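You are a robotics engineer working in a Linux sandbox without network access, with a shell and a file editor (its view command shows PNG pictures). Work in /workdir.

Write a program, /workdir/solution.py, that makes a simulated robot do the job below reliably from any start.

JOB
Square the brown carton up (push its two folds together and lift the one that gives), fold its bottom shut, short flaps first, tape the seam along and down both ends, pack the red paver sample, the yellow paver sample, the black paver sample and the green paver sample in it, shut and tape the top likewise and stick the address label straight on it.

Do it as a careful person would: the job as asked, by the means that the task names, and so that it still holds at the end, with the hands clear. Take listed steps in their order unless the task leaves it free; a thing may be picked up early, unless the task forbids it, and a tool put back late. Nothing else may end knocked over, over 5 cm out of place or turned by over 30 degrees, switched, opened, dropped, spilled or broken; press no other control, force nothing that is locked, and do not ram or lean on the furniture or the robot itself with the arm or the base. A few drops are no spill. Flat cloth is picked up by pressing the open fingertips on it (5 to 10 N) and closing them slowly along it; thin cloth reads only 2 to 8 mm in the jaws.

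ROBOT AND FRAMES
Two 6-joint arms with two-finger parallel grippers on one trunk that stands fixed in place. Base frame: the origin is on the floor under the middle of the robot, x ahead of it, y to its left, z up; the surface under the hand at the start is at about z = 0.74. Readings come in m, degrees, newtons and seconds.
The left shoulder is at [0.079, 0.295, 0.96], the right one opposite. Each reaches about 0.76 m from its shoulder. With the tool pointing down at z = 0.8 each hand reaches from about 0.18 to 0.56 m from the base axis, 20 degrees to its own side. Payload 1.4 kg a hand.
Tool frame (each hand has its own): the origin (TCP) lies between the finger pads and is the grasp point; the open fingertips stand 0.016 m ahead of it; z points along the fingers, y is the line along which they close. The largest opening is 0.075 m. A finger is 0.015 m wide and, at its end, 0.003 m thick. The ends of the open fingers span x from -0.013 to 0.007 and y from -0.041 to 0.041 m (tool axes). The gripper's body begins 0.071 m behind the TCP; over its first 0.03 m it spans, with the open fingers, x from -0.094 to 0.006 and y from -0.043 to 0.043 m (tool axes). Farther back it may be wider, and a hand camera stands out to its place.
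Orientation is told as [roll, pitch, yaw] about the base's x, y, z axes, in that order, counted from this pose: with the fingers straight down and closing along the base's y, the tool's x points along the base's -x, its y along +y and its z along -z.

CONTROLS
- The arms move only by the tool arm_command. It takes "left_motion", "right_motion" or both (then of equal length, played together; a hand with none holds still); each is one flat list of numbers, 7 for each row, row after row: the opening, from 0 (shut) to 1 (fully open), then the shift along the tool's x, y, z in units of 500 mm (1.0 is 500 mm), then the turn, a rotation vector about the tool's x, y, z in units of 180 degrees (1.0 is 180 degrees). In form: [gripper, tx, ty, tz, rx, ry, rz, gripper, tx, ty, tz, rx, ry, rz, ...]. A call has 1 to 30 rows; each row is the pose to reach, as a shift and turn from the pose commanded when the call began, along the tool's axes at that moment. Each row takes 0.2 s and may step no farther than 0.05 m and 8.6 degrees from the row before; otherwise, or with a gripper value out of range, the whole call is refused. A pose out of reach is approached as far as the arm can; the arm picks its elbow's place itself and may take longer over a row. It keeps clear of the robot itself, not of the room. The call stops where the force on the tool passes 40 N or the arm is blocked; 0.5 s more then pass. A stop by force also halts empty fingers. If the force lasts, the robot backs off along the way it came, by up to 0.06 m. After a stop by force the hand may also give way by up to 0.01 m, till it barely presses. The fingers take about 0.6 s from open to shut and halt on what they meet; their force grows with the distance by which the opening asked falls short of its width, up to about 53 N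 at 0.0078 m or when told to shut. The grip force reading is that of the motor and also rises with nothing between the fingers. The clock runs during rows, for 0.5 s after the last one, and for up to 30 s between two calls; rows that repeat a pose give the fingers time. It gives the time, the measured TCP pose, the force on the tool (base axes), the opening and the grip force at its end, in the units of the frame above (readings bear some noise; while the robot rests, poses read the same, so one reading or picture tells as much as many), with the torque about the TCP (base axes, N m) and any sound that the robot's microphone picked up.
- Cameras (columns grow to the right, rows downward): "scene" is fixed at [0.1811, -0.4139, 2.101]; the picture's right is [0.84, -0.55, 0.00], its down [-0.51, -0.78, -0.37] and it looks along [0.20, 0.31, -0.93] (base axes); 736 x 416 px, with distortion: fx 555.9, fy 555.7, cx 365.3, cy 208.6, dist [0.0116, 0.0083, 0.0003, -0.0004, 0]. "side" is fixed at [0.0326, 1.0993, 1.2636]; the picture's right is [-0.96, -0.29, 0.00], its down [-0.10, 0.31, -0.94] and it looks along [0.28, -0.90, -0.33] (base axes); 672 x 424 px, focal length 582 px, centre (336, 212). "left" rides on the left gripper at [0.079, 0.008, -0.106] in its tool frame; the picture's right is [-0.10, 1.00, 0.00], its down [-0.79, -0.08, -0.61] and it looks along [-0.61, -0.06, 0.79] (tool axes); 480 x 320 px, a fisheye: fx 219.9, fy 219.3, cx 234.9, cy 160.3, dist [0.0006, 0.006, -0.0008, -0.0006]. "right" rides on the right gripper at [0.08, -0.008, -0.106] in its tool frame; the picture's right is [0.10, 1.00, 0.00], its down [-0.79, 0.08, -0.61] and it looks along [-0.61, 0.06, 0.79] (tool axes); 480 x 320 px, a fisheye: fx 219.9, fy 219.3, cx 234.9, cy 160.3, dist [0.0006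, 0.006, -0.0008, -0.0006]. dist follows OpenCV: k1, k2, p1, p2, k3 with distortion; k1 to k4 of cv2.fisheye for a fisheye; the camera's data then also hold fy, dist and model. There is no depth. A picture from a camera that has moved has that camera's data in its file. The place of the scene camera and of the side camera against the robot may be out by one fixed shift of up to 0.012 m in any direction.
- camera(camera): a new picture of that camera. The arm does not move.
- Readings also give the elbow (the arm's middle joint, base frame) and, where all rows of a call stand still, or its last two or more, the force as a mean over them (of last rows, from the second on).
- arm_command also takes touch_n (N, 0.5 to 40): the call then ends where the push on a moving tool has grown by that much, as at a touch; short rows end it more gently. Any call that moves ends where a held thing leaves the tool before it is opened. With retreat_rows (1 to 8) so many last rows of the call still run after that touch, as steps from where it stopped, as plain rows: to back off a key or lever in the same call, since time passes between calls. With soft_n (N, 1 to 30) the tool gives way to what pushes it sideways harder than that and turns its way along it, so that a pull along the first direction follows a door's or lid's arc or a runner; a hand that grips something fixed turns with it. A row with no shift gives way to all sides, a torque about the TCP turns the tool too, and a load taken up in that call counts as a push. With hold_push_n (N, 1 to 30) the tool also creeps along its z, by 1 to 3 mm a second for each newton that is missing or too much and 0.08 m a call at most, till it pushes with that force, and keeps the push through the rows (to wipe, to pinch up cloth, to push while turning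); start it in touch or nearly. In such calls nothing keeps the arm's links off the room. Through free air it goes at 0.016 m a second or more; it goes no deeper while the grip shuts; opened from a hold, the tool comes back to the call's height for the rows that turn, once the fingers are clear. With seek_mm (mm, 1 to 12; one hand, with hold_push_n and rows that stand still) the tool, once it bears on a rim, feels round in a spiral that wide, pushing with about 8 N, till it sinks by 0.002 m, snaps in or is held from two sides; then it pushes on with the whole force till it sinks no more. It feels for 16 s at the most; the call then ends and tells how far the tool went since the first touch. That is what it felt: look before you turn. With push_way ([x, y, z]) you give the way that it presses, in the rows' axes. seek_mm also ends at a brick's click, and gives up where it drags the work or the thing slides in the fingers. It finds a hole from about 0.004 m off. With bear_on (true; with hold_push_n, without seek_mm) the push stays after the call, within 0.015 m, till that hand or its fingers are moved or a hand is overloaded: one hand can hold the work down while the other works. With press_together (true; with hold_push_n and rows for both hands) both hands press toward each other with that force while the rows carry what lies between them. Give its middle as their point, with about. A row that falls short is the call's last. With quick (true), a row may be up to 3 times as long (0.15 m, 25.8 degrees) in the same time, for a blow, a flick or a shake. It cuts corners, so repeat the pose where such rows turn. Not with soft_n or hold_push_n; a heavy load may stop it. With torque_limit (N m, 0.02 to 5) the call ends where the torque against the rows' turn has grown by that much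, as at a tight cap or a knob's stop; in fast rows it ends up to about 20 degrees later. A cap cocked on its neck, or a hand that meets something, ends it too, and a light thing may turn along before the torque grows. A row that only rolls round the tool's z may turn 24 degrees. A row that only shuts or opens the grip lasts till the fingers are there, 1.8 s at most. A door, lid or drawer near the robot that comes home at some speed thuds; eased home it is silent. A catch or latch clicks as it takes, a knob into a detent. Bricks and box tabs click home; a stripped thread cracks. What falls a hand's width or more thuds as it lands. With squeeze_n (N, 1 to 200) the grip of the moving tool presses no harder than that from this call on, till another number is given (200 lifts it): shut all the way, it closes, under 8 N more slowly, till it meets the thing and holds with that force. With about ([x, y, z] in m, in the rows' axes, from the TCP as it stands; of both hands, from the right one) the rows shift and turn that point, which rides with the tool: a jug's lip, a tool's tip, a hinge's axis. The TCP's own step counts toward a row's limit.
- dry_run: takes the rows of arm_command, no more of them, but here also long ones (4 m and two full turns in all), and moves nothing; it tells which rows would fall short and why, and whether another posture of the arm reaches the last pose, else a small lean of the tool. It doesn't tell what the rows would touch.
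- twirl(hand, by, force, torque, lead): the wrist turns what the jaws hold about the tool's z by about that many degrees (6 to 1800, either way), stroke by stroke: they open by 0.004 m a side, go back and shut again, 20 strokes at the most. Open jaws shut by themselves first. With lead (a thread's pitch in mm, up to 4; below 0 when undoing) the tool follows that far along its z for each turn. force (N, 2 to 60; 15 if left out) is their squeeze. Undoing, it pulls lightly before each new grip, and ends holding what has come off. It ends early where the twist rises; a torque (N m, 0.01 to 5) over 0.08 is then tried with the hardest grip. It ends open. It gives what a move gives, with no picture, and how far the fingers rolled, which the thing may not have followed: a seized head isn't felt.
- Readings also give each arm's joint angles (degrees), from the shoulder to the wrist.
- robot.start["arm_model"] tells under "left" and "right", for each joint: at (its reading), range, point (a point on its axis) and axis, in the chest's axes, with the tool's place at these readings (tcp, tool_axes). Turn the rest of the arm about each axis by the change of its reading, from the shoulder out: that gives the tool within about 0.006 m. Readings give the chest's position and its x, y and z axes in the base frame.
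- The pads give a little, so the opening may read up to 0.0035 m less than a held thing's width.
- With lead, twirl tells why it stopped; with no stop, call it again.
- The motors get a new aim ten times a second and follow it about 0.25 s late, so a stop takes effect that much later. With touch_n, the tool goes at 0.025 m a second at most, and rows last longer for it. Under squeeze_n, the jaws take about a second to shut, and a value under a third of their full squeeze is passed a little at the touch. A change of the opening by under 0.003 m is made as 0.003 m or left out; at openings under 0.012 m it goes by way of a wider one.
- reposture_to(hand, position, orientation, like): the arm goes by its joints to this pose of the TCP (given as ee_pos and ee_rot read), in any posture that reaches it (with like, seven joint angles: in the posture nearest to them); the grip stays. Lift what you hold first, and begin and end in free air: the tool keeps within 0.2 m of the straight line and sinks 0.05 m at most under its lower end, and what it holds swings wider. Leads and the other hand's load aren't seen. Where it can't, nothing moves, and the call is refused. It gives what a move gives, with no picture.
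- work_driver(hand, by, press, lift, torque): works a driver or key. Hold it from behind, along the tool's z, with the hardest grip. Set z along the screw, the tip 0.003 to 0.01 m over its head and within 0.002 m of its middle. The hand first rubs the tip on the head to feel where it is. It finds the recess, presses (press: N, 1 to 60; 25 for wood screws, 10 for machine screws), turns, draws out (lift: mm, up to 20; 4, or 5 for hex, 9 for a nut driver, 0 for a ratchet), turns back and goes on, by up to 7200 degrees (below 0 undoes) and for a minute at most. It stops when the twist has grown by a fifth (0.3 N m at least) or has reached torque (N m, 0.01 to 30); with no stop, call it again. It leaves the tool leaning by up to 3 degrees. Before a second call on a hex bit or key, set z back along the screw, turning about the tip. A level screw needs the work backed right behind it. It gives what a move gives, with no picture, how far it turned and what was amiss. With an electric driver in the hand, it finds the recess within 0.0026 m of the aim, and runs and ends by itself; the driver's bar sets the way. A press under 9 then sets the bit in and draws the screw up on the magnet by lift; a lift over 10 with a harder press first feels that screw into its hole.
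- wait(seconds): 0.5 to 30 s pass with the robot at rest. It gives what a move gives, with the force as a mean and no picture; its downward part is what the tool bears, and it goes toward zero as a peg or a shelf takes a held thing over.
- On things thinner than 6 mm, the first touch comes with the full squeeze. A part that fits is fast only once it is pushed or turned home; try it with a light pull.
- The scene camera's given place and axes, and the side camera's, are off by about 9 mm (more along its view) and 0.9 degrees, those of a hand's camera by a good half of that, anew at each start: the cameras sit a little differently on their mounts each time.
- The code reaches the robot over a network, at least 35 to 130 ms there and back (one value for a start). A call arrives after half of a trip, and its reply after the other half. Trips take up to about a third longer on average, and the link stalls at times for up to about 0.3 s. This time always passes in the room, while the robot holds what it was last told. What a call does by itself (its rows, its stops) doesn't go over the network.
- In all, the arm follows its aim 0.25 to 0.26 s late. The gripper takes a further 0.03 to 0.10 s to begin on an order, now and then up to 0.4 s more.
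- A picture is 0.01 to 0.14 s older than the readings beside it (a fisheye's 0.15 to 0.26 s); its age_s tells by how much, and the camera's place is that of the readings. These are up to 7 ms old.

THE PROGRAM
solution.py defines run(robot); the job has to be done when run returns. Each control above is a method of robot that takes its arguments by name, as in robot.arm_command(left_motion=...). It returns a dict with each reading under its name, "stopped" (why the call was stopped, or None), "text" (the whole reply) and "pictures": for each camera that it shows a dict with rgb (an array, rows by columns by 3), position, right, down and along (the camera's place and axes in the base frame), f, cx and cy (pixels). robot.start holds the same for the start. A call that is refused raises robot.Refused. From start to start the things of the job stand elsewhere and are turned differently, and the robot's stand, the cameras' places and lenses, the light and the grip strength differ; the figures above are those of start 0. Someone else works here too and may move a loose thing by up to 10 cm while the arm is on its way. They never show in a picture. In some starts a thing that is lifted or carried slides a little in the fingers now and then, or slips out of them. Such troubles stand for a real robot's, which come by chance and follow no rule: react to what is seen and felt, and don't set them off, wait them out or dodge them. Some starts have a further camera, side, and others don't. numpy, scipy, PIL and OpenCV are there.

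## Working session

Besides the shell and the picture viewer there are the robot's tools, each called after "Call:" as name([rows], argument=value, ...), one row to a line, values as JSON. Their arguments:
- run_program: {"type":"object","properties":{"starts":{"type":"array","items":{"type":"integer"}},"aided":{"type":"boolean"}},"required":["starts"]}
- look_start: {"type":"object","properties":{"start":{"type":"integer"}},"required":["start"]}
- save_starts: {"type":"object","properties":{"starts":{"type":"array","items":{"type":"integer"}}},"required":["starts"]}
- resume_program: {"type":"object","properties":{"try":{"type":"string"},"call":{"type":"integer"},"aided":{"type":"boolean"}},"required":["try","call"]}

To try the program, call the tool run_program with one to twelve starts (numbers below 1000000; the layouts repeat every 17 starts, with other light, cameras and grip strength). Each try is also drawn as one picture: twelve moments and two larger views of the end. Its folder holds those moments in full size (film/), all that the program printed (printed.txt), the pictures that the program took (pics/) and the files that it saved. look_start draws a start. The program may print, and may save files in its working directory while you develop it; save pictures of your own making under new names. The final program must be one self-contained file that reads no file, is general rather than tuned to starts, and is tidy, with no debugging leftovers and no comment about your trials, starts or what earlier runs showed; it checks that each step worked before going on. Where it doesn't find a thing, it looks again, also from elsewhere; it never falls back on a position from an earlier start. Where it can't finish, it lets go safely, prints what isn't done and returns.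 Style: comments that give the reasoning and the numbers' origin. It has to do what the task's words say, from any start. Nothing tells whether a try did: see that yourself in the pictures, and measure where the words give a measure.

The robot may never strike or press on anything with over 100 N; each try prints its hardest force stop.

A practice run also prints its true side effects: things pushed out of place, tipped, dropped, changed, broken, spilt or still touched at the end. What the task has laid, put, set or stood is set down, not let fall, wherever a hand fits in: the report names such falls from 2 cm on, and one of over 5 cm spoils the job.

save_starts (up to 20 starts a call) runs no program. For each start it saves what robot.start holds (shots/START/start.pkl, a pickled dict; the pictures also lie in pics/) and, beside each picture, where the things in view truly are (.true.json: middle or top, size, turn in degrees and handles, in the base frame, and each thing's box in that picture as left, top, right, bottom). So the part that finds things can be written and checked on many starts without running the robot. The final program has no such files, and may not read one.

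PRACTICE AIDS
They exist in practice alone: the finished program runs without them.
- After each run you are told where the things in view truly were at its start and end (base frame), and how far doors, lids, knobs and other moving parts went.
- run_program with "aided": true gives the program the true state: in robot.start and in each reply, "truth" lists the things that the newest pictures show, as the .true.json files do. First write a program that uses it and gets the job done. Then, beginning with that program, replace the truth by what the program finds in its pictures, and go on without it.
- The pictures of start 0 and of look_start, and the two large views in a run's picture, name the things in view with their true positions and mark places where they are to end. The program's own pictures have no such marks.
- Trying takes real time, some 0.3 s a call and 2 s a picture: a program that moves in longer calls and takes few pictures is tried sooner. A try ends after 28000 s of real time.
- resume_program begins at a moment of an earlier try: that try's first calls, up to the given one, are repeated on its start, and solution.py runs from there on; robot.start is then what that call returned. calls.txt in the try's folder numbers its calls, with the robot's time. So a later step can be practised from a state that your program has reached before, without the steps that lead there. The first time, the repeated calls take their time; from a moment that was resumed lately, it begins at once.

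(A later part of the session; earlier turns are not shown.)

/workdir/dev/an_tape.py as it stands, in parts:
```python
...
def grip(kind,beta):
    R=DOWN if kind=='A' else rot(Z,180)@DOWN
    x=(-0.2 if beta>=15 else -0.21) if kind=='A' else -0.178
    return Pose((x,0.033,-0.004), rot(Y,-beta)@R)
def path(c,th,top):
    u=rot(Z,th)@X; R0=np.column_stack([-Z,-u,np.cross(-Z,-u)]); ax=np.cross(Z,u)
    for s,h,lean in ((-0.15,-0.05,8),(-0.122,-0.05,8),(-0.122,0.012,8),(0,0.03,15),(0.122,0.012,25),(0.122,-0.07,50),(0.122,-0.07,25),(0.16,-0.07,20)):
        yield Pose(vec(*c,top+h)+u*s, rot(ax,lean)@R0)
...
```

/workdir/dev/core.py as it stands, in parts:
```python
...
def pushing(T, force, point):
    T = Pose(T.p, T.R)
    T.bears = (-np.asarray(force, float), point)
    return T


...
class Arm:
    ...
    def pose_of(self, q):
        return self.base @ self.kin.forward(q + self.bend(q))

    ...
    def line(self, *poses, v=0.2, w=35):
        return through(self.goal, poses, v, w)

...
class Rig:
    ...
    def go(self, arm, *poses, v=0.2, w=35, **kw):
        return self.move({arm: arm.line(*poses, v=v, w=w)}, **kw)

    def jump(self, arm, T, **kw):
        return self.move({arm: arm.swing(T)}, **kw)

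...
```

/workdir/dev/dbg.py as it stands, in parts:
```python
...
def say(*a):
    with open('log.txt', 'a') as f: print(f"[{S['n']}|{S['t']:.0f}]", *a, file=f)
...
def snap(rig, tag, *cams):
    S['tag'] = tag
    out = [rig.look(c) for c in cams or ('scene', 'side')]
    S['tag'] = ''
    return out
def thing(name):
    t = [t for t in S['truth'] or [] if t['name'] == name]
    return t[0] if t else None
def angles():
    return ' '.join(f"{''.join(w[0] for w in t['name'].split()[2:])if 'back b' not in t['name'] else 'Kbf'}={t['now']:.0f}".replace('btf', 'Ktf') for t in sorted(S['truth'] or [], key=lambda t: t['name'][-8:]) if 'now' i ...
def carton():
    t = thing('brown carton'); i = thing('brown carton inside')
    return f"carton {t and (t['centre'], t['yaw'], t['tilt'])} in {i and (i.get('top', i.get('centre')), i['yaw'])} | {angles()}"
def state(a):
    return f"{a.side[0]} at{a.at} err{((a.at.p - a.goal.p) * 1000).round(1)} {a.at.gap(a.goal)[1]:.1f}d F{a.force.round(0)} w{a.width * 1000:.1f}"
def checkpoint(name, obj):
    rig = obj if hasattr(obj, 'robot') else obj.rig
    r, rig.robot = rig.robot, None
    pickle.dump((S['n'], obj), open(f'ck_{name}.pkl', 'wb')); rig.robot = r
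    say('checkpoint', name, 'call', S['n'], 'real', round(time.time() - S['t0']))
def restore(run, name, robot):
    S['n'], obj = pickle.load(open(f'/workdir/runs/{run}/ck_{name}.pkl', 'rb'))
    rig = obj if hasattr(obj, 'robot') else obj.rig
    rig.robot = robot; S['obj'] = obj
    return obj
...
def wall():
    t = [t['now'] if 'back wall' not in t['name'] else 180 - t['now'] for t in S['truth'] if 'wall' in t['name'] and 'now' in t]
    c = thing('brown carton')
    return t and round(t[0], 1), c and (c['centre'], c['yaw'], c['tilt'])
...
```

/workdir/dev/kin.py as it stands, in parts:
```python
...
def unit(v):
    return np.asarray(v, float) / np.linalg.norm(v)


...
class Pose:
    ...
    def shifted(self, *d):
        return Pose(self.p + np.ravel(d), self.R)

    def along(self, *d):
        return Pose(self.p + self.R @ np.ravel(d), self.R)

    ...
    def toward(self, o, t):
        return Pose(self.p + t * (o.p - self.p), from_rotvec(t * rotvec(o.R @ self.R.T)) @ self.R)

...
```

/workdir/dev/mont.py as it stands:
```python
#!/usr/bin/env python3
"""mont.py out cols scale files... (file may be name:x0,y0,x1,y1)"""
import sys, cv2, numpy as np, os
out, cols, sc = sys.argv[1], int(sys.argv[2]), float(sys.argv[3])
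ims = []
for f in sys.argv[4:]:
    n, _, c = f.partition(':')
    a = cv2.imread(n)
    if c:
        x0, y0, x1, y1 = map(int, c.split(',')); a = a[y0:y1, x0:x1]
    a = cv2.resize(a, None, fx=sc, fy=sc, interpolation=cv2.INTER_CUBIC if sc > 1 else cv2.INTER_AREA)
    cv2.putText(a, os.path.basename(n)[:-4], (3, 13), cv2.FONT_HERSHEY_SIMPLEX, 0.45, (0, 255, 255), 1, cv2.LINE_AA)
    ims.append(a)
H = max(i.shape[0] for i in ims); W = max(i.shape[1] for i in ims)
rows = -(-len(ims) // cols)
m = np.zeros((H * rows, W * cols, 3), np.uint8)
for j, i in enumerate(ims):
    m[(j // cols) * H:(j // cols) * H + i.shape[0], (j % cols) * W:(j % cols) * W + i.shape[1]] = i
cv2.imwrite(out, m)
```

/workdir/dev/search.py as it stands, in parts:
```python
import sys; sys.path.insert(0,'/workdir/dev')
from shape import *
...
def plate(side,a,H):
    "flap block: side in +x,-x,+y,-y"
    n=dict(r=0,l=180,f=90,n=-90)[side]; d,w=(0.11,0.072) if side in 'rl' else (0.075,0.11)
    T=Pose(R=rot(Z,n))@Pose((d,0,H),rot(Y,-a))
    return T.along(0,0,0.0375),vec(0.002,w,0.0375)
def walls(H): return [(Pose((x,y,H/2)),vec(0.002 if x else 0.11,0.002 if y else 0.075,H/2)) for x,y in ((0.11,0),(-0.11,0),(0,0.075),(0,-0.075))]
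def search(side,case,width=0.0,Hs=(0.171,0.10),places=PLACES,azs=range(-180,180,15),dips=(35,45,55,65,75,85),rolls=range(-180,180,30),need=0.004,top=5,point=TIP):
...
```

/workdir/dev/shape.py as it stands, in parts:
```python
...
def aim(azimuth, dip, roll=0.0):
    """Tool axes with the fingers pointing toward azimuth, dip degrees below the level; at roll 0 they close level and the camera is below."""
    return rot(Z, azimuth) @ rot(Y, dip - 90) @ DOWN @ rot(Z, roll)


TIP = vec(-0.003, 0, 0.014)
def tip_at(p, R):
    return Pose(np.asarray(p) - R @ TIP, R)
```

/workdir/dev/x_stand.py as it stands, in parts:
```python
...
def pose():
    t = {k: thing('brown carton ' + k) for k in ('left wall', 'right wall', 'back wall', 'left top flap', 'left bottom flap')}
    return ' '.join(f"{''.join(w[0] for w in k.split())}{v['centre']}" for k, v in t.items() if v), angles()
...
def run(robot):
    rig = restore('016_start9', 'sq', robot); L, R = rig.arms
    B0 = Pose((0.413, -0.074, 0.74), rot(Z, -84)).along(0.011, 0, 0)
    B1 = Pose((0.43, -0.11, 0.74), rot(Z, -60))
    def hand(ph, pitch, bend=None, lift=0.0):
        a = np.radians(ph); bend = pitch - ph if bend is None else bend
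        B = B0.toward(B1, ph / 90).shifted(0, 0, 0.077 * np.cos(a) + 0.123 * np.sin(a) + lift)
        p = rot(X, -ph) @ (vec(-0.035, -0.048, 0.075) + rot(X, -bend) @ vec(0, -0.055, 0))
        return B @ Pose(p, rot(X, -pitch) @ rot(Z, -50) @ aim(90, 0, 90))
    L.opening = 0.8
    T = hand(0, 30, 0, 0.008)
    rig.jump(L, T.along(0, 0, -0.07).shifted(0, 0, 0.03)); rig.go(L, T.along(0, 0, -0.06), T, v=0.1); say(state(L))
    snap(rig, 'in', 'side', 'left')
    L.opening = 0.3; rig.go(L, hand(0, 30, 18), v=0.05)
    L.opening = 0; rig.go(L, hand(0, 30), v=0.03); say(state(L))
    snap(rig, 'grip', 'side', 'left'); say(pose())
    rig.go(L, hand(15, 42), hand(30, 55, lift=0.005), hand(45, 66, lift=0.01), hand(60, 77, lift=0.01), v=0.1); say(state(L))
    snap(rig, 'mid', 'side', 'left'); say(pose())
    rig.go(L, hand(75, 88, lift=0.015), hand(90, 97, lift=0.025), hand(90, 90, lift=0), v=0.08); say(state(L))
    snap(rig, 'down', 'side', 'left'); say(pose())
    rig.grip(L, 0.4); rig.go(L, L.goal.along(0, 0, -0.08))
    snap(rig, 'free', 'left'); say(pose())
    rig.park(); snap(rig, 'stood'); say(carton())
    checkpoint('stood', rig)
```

```bash
cd /workdir; cat > solution.py <<'EOF'
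import sys
sys.path.insert(0, '/workdir/dev')
from shape import *
from dbg import *
def body():
    a, b = (thing('brown carton ' + k) for k in ('left wall', 'right wall'))
    if not (a and b): return None
    a, b = a['centre'], b['centre']; d = np.subtract(b, a); c = (np.add(a, b)) / 2
    return Pose((c[0], c[1], 0.74), rot(Z, np.degrees(np.arctan2(d[1], d[0]))))
@guarded
def run(robot):
    rig = restore('016_start9', 'pop', robot); L, R = rig.arms
    F = Pose((0.41, -0.09, 0.74), rot(Z, -85)); th0 = 32
    l = lambda s, h, f=0: pushing(F @ tip_at(vec(-0.11 + s, 0, h), aim(0, 52, -90)), F.R @ vec(f, 0, -(2 + 0.1 * f if f else 0)), TIP)
    R.opening = 0.8; RV = rot(Y, 18) @ aim(90, 68, 0)
    def vee(th, f=0, out=0.0, up=0.0):
        t = np.radians(th); corner = vec(0.11 + 0.15 * np.cos(t) + 0.003 + out, 0, 0.008 + 0.15 * np.sin(t) + up)
        a = vec(-0.003, 0.031, 0.015); a = a if (RV @ a)[0] < 0 else a * [1, -1, 1]
        return pushing(F @ Pose(corner - vec(0.06, 0, 0) - RV @ a, RV), F.R @ vec(-1.5 if f else 0, 0, -f), TIP)
    rig.go(R, R.goal.shifted(0, 0, 0.06)); rig.go(R, vee(th0, 0, 0.02, 0.05), vee(th0, 0, 0.02, 0.004), vee(th0, 0, 0, 0.004), v=0.08)
    rig.go(R, *[vee(t, 0, 0, 0.002) for t in np.linspace(th0, 88, 6)], vee(92, 6), v=0.08)
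    rig.go(L, l(-0.03, 0.004), l(-0.16, 0.17))
    rig.go(R, *[vee(t, 3) for t in np.linspace(100, 148, 6)], v=0.07); snap(rig, 'over', 'right'); say(state(R), wall())
    rig.go(R, vee(135, 1), vee(120, 1), vee(105, 1), vee(92, 0, 0, 0.003), vee(88, 0, 0.02, 0.04), v=0.08)
    rig.jump(R, R.pose_of(vec(-20, -10, 80, 70, 90, 0)))
    snap(rig, 'free', 'left'); say(wall())
    c = thing('brown carton')
    B0 = Pose((*c['centre'][:2], 0.74), rot(Z, c['yaw'])).along(0.075 * np.cos(np.radians(wall()[0])), 0, 0) if c else Pose((0.413, -0.074, 0.74), rot(Z, -84))
    B1 = Pose((0.43, -0.11, 0.74), rot(Z, -60))
    def hand(ph, pitch, bend=None, lift=0.0):
        a = np.radians(ph); bend = pitch - ph if bend is None else bend
        B = B0.toward(B1, ph / 90).shifted(0, 0, 0.077 * np.cos(a) + 0.123 * np.sin(a) + lift)
        p = rot(X, -ph) @ (vec(-0.035, -0.048, 0.075) + rot(X, -bend) @ vec(0, -0.055, 0))
        return B @ Pose(p, rot(X, -pitch) @ rot(Z, -50) @ aim(90, 0, 90))
    L.opening = 0.8
    T = hand(0, 30, 0, 0.008)
    rig.jump(L, T.along(0, 0, -0.07).shifted(0, 0, 0.03)); rig.go(L, T.along(0, 0, -0.06), T, v=0.1)
    L.opening = 0.3; rig.go(L, hand(0, 30, 18), v=0.05)
    L.opening = 0; rig.go(L, hand(0, 30), v=0.03)
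    rig.go(L, hand(15, 42), hand(30, 55, lift=0.005), hand(45, 66, lift=0.01), hand(60, 77, lift=0.01), hand(75, 88, lift=0.015), hand(90, 97, lift=0.025), hand(90, 90, lift=0.008), v=0.1); say(state(L))
    snap(rig, 'down', 'left'); B = body(); say(B, angles())
    checkpoint('stood', rig)
    H = 0.171
    def arc(n, a, R3, r=0.052, w=0.0, off=0.005, f=0.0):
        d = 0.11 if n % 180 == 0 else 0.075
        P = Pose(R=rot(Z, n)) @ Pose((d, 0, H), rot(Y, -a))
        return pushing(B @ tip_at(P @ vec(off, w, r), R3), B.R @ P.R @ vec(-f, 0, 0), TIP)
    def short(arm, n, R0, R1):
        mix = lambda a: Pose(R=R0).toward(Pose(R=R1), np.clip((a - 60) / 60, 0, 1)).R
        arm.opening = 0
        rig.jump(arm, arc(n, 0, R0, 0.10, off=0.035)); rig.go(arm, arc(n, 0, R0, off=0.03), v=0.1)
        rig.go(arm, *[arc(n, a, mix(a), f=min(a, 60) / 20) for a in range(0, 141, 14)], v=0.06); say(state(arm))
        snap(rig, 'deep', arm.side, 'side'); say(angles(), body())
        rig.go(arm, *[arc(n, a, mix(a)) for a in (120, 100, 80)], arc(n, 70, R0).shifted(0, 0, 0.09), v=0.1)
        snap(rig, 'free', arm.side); say(angles(), body())
    short(R, 0, aim(105, 65, -15), aim(120, 75, -30))
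    G = B @ Pose((0.04, -0.075, H + 0.055), rot(X, 12) @ aim(0, 85, 0))
    R.opening = 0.5; rig.go(R, G.along(0, 0, -0.05)); rig.go(R, G, v=0.1); rig.grip(R, 0); say(state(R))
    rig.grip(L, 0.4); rig.go(L, L.goal.along(0, 0, -0.07))
    short(L, 180, aim(0, 55, 0), aim(15, 66, 15))
    snap(rig, 'shorts', 'side', 'scene')
    checkpoint('shorts', rig)
EOF
```

```text
(no output)
```

Call:
resume_program(try="016_start9", call=70, aided=true)

```text
start 9: the program ran to its end; ended at 188 s after 36 calls; force stops 1, the hardest at 40 N; side effects: sample carton front bottom is still touched; picture: runs/026_start9/film.png
truly, at the start (base frame, m): brown carton middle [0.41, -0.025, 0.742], turned -90.0 degrees; paver sample middle [0.312, 0.151, 0.757], turned -53.0 degrees; brown carton inside top [0.368, -0.025, 0.818], turned -90.0 degrees; paver sample middle [0.493, 0.338, 0.757], turned -121.0 degrees; paver sample middle [0.422, 0.204, 0.757], turned -15.0 degrees; paver sample middle [0.299, 0.344, 0.757], turned 126.0 degrees; address label middle [0.53, 0.22, 0.815], turned -90.0 degrees; brown carton left bottom flap middle [0.328, 0.01, 0.748], turned to 0.0 degrees (shut 90.0, open 0.0); brown carton front bottom flap middle [0.324, -0.025, 0.742], turned to 0.0 degrees (shut 90.0, open 0.0); brown carton back bottom flap middle [0.324, -0.175, 0.751], turned to 0.0 degrees (shut 90.0, open 0.0); brown carton left wall middle [0.41, 0.01, 0.748], turned to 2.0 degrees (shut 90.0, open 0.0); brown carton back wall middle [0.41, -0.175, 0.751], turned to 178.0 degrees (shut 90.0, open 0.0); brown carton left top flap middle [0.492, 0.01, 0.748], turned to 0.0 degrees (shut 90.0, open 0.0); brown carton front top flap middle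 [0.496, -0.025, 0.742], turned to 0.0 degrees (shut 90.0, open 0.0); label feeder middle [0.556, 0.22, 0.777], turned -90.0 degrees; brown carton back top flap middle [0.496, -0.175, 0.751], turned to 0.0 degrees (shut 90.0, open 0.0)
truly, at the end (base frame, m): brown carton middle [0.392, -0.186, 0.864], turned -47.0 degrees; paver sample middle [0.312, 0.151, 0.757], turned -53.0 degrees; brown carton inside top [0.448, -0.133, 0.906], turned -47.0 degrees; paver sample middle [0.493, 0.338, 0.757], turned -121.0 degrees; paver sample middle [0.422, 0.204, 0.757], turned -15.0 degrees; paver sample middle [0.299, 0.344, 0.757], turned 126.0 degrees; address label middle [0.53, 0.22, 0.815], turned -90.0 degrees; brown carton front bottom flap middle [0.392, -0.186, 0.95], turned to -0.3 degrees (shut 90.0, open 0.0); brown carton left bottom flap middle [0.393, -0.096, 0.946], turned to 1.3 degrees (shut 90.0, open 0.0); brown carton left wall middle [0.393, -0.096, 0.864], turned to 52.1 degrees (shut 90.0, open 0.0); brown carton back bottom flap middle [0.547, -0.167, 0.95], turned to -4.8 degrees (shut 90.0, open 0.0); brown carton right bottom flap middle [0.544, -0.258, 0.946], turned to 1.2 degrees (shut 90.0, open 0.0); brown carton front top flap middle [0.392, -0.186, 0.778], turned to -0.7 degrees (shut 90.0, open 0.0); brown carton back wall middle [0.544, -0.169, 0.864], turned to 127.9 degrees (shut 90.0, open 0.0); brown carton left top flap middle [0.393, -0.096, 0.782], turned to 0.0 degrees (shut 90.0, open 0.0); brown carton right wall middle [0.544, -0.259, 0.864], turned to 52.1 degrees (shut 90.0, open 0.0)
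truly, parts that move: brown carton left bottom flap turns from 90 (shut) to 0 (open) degrees: 0 at the start, 0 to 6.8 on the way, 1.3 at the end; brown carton front bottom flap turns from 90 (shut) to 0 (open) degrees: 0 at the start, -1.9 to 2.7 on the way, -0.3 at the end; brown carton back bottom flap turns from 90 (shut) to 0 (open) degrees: 0 at the start, -20.3 to 0.3 on the way, -4.8 at the end; brown carton left wall turns from 90 (shut) to 0 (open) degrees: 2 at the start, 2 to 135 on the way, 52.1 at the end; brown carton back wall turns from 90 (shut) to 0 (open) degrees: 178 at the start, 45 to 178 on the way, 127.9 at the end; brown carton left top flap turns from 90 (shut) to 0 (open) degrees: 0 at the start, 0 to 0 on the way, 0 at the end; brown carton front top flap turns from 90 (shut) to 0 (open) degrees: 0 at the start, -1.4 to 0.3 on the way, -0.7 at the end; brown carton back top flap turns from 90 (shut) to 0 (open) degrees: 0 at the start, 0 to 5.4 on the way, 1.5 at the end
```

```bash
cd /workdir; d=$(ls -d runs/*|tail -1); cat $d/log.txt; python dev/mont.py v/a.png 4 0.7 $d/p*deep*.png $d/p*free*.png $d/p*shorts*.png
```

```text
[76|128] r at(0.4162 -0.0460 0.8573 | 21.6 -25.6 -3.9) err[18.2  4.1 27.3] 5.2d F[-3. -4. 12.] w60.5 (135.0, ([0.428, -0.044, 0.742], -82.0, 0))
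[79|135] (81.6, ([0.417, -0.049, 0.742], -83.0, 0))
[84|150] l at(0.4803 -0.0411 0.9825 | 0.8 -50.6 -60.3) err[2.8 1.1 8.5] 0.8d F[ 2. -0.  4.] w2.6
[85|150] (0.4360 -0.1145 0.7400 | 180.0 0.0 120.1) bw=109 lw=71 rw=71 Kbf=0 lbf=0 fbf=0 rbf=-0 Ktf=0 ltf=0
[85|150] checkpoint stood call 85 real 182
[88|161] ODD arm_command ['stopped: stopped in row 25 (right hand): the force on the tool passed its limit at 40 N (the readings are from after the stop); the commanded pose is now the measured one']
[88|161] r at(0.5128 -0.2018 0.9369 | -20.1 -11.3 90.6) err[0. 0. 0.] 0.0d F[ 1. -0.  2.] w0.0
[90|161] bw=145 lw=35 rw=35 rbf=4 Kbf=-2 fbf=0 lbf=0 rtf=-3 Ktf=5 (0.4410 -0.0685 0.7400 | 180.0 0.0 122.7)
[92|165] bw=116 lw=64 rw=64 Kbf=-2 rbf=1 lbf=0 fbf=0 Ktf=2 ltf=0 (0.4345 -0.1055 0.7400 | 180.0 0.0 122.6)
[95|173] r at(0.3873 -0.1868 0.9651 | 10.9 -5.6 -60.3) err[-3.9 -0.1 -0.9] 1.4d F[0. 1. 1.] w0.0
[100|184] l at(0.4028 -0.0417 0.9141 | 6.0 -25.3 -57.2) err[ 8.7  3.5 28.1] 4.4d F[2. 0. 8.] w0.0
[102|184] bw=126 lw=54 rw=54 fbf=-2 lbf=7 Kbf=-5 rbf=1 ltf=0 ftf=-1 (0.4640 -0.1685 0.7400 | 180.0 0.0 132.3)
[104|188] bw=128 lw=52 rw=52 fbf=-0 lbf=1 Kbf=-5 rbf=1 ftf=-1 ltf=0 (0.4685 -0.1775 0.7400 | 180.0 0.0 132.8)
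[106|188] checkpoint shorts call 106 real 303
[106|188] end real 303
```

View /workdir/v/a.png

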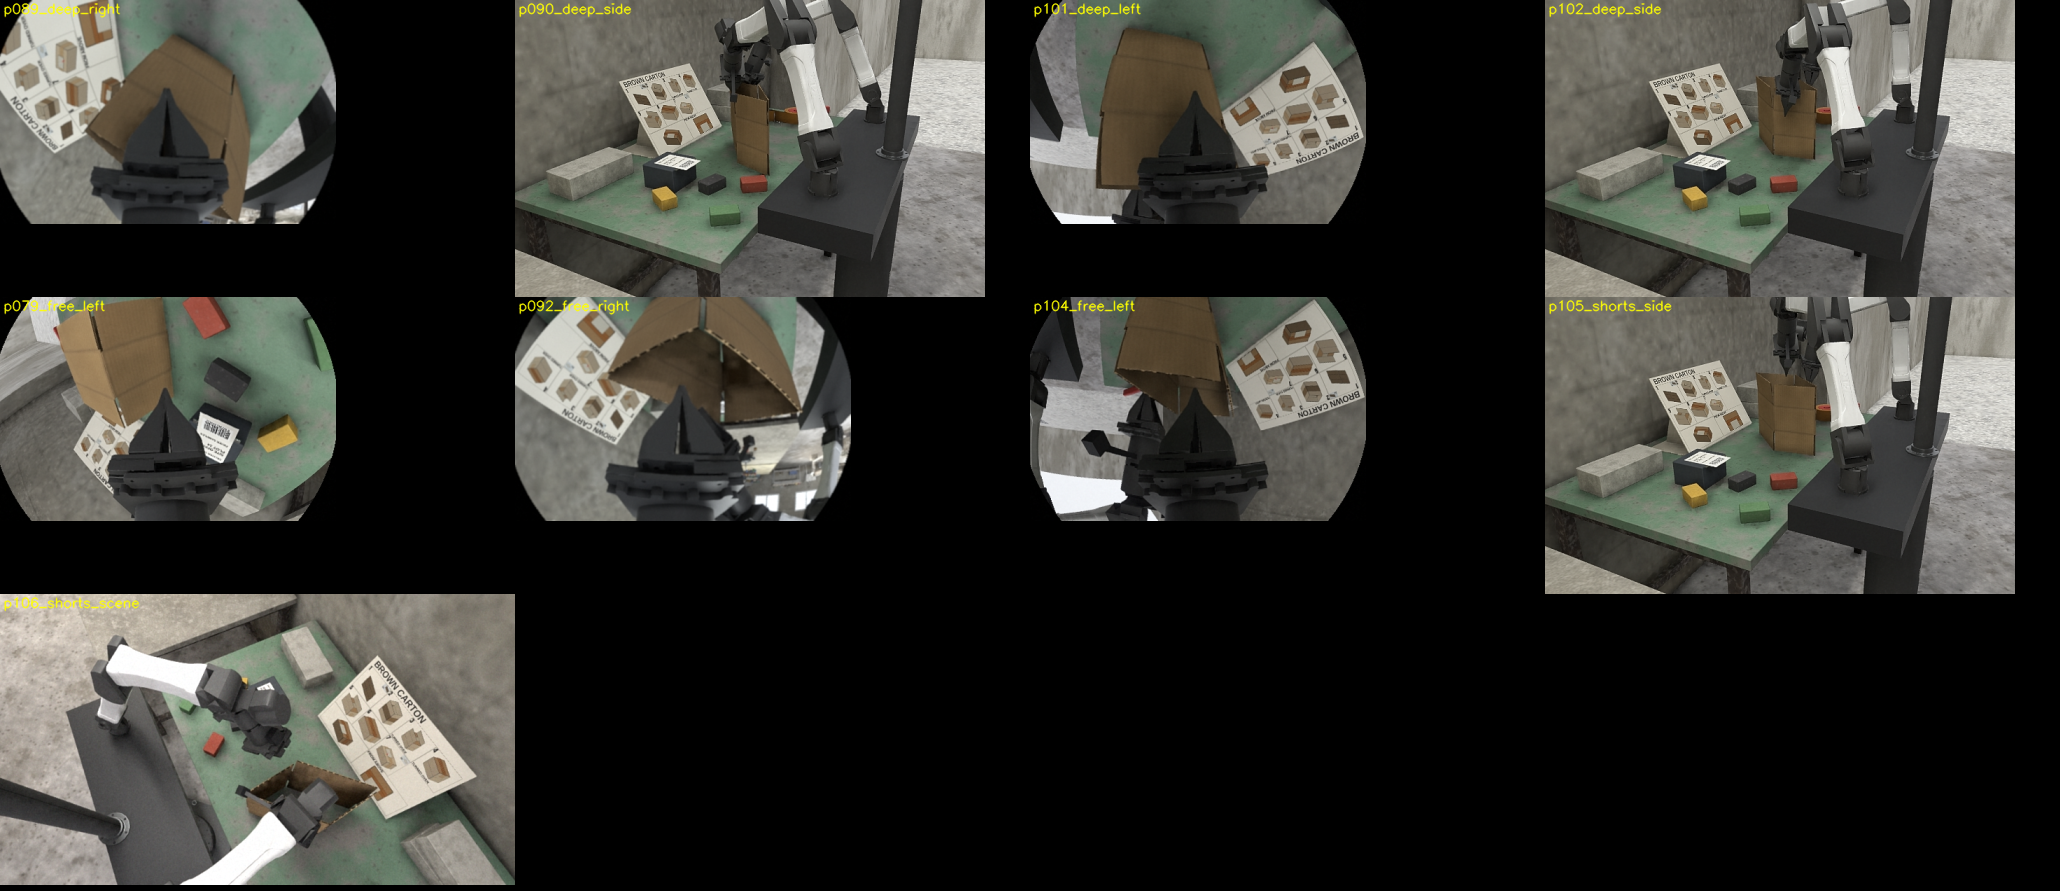

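```bash
cd /workdir
cd dev; cat > an_flap.py <<'EOF'
from search import *
P=[Pose((0.42,-0.11,0.74),rot(Z,-70)),Pose((0.46,-0.14,0.74),rot(Z,-70))]
def arc(side,a,H,r=0.05,w=0.0):
    T,_=plate(side,a,H); return T@vec(0.004,w,r-0.0375)
for arm,s,k in (('left','l',1),('right','r',-1)):
    other=(Pose((k*0.48,0,0.3)),vec(0.5,0.5,0.5))
    print(arm,search(arm,lambda H:[(arc(s,a,H),[plate('f',0,H),plate('n',0,H),other,plate(s,max(a,8),H)]+walls(H)) for a in (0,45,90,125)],places=P,azs=range(-180,180,15),dips=(40,45,50,55,60,65),rolls=range(-180,180,15),need=0.0))
for arm,s,k in (('left','f',1),('right','n',-1)):
    n=unit(vec(k,-k*0.7,0)); other=(Pose(n*0.485+vec(0,0,0.3),rot(Z,np.degrees(np.arctan2(n[1],n[0])))),vec(0.5,0.5,0.5))
    print(arm,search(arm,lambda H:[(arc(s,a,H,r=0.04,w=0.01),[other,plate(s,max(a,12),H)]) for a in (0,45,90)],places=P,azs=range(-180,180,15),dips=(35,45,55,65),rolls=range(-180,180,30),need=0.0))
EOF
time python an_flap.py
```

```text
left [(0.76, 0, 55, 0, 41, 9), (0.75, 15, 55, 15, 47, 9), (0.75, -15, 55, -15, 30, 9), (0.72, 30, 60, -30, 38, 9), (0.72, -30, 60, 30, 17, 9)]
right [(0.49, 135, 55, 15, 24, 6), (0.48, 150, 55, 0, 10, 6), (0.44, 150, 55, 15, 8, 8), (0.44, 135, 50, 30, 27, 5), (0.35, 150, 50, 15, 10, 4)]
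left [(0.76, -15, 35, 0, 15, 11), (0.64, 0, 45, -90, 15, 8), (0.53, 0, 35, -90, 39, 6), (0.52, -15, 45, -150, 10, 7), (0.52, -15, 35, -120, 17, 6)]
right [(1.57, 120, 45, 60, 31, 21), (1.51, 150, 35, 0, 34, 18), (1.48, 105, 55, 60, 35, 18), (1.45, 120, 55, 90, 37, 17), (1.43, 135, 35, 0, 28, 19)]
real	0m7.627s
user	0m7.702s
sys	0m0.059s
```

```bash
cd /workdir; ls; ls dev; wc -l dev/*.py solution.py; ls runs
```

```text
dev
pics
runs
shots
solution.py
start0
v
__pycache__
an_c.py
an_f.py
an_flap.py
an_g.py
an_gun.py
an_j.py
an_k.py
an_kp.py
an_lay.py
an_o.py
an_p.py
an_r.py
an_tab.py
an_tape.py
an_tape2.py
an_turn.py
an_turn2.py
an_turn3.py
calib.py
calposes.py
cam.py
core.py
dbg.py
design.py
kin.py
lib0.py
mont.py
reg.py
search.py
shape.py
x_stand.py
   23 dev/an_c.py
   12 dev/an_f.py
   10 dev/an_flap.py
   36 dev/an_g.py
   20 dev/an_gun.py
   47 dev/an_j.py
   43 dev/an_k.py
   16 dev/an_kp.py
   32 dev/an_lay.py
   11 dev/an_o.py
   23 dev/an_p.py
   15 dev/an_r.py
   13 dev/an_tab.py
   16 dev/an_tape.py
   10 dev/an_tape2.py
   22 dev/an_turn.py
   17 dev/an_turn2.py
   20 dev/an_turn3.py
   32 dev/calib.py
    3 dev/calposes.py
   81 dev/cam.py
  305 dev/core.py
   88 dev/dbg.py
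   44 dev/design.py
  139 dev/kin.py
   86 dev/lib0.py
   19 dev/mont.py
  111 dev/reg.py
   33 dev/search.py
   50 dev/shape.py
   32 dev/x_stand.py
   62 solution.py
 1471 total
002_start2
003_start2
003_start5
004_start15
004_start2
004_start5
005_start0
005_start1
005_start12
005_start13
005_start16
005_start3
005_start7
005_start9
006_start9
007_start9
008_start9
009_start9
010_start9
011_start9
012_start9
013_start9
014_start9
015_start9
016_start9
017_start9
018_start9
019_start9
020_start9
021_start9
022_start9
023_start9
024_start9
025_start9
026_start9
```

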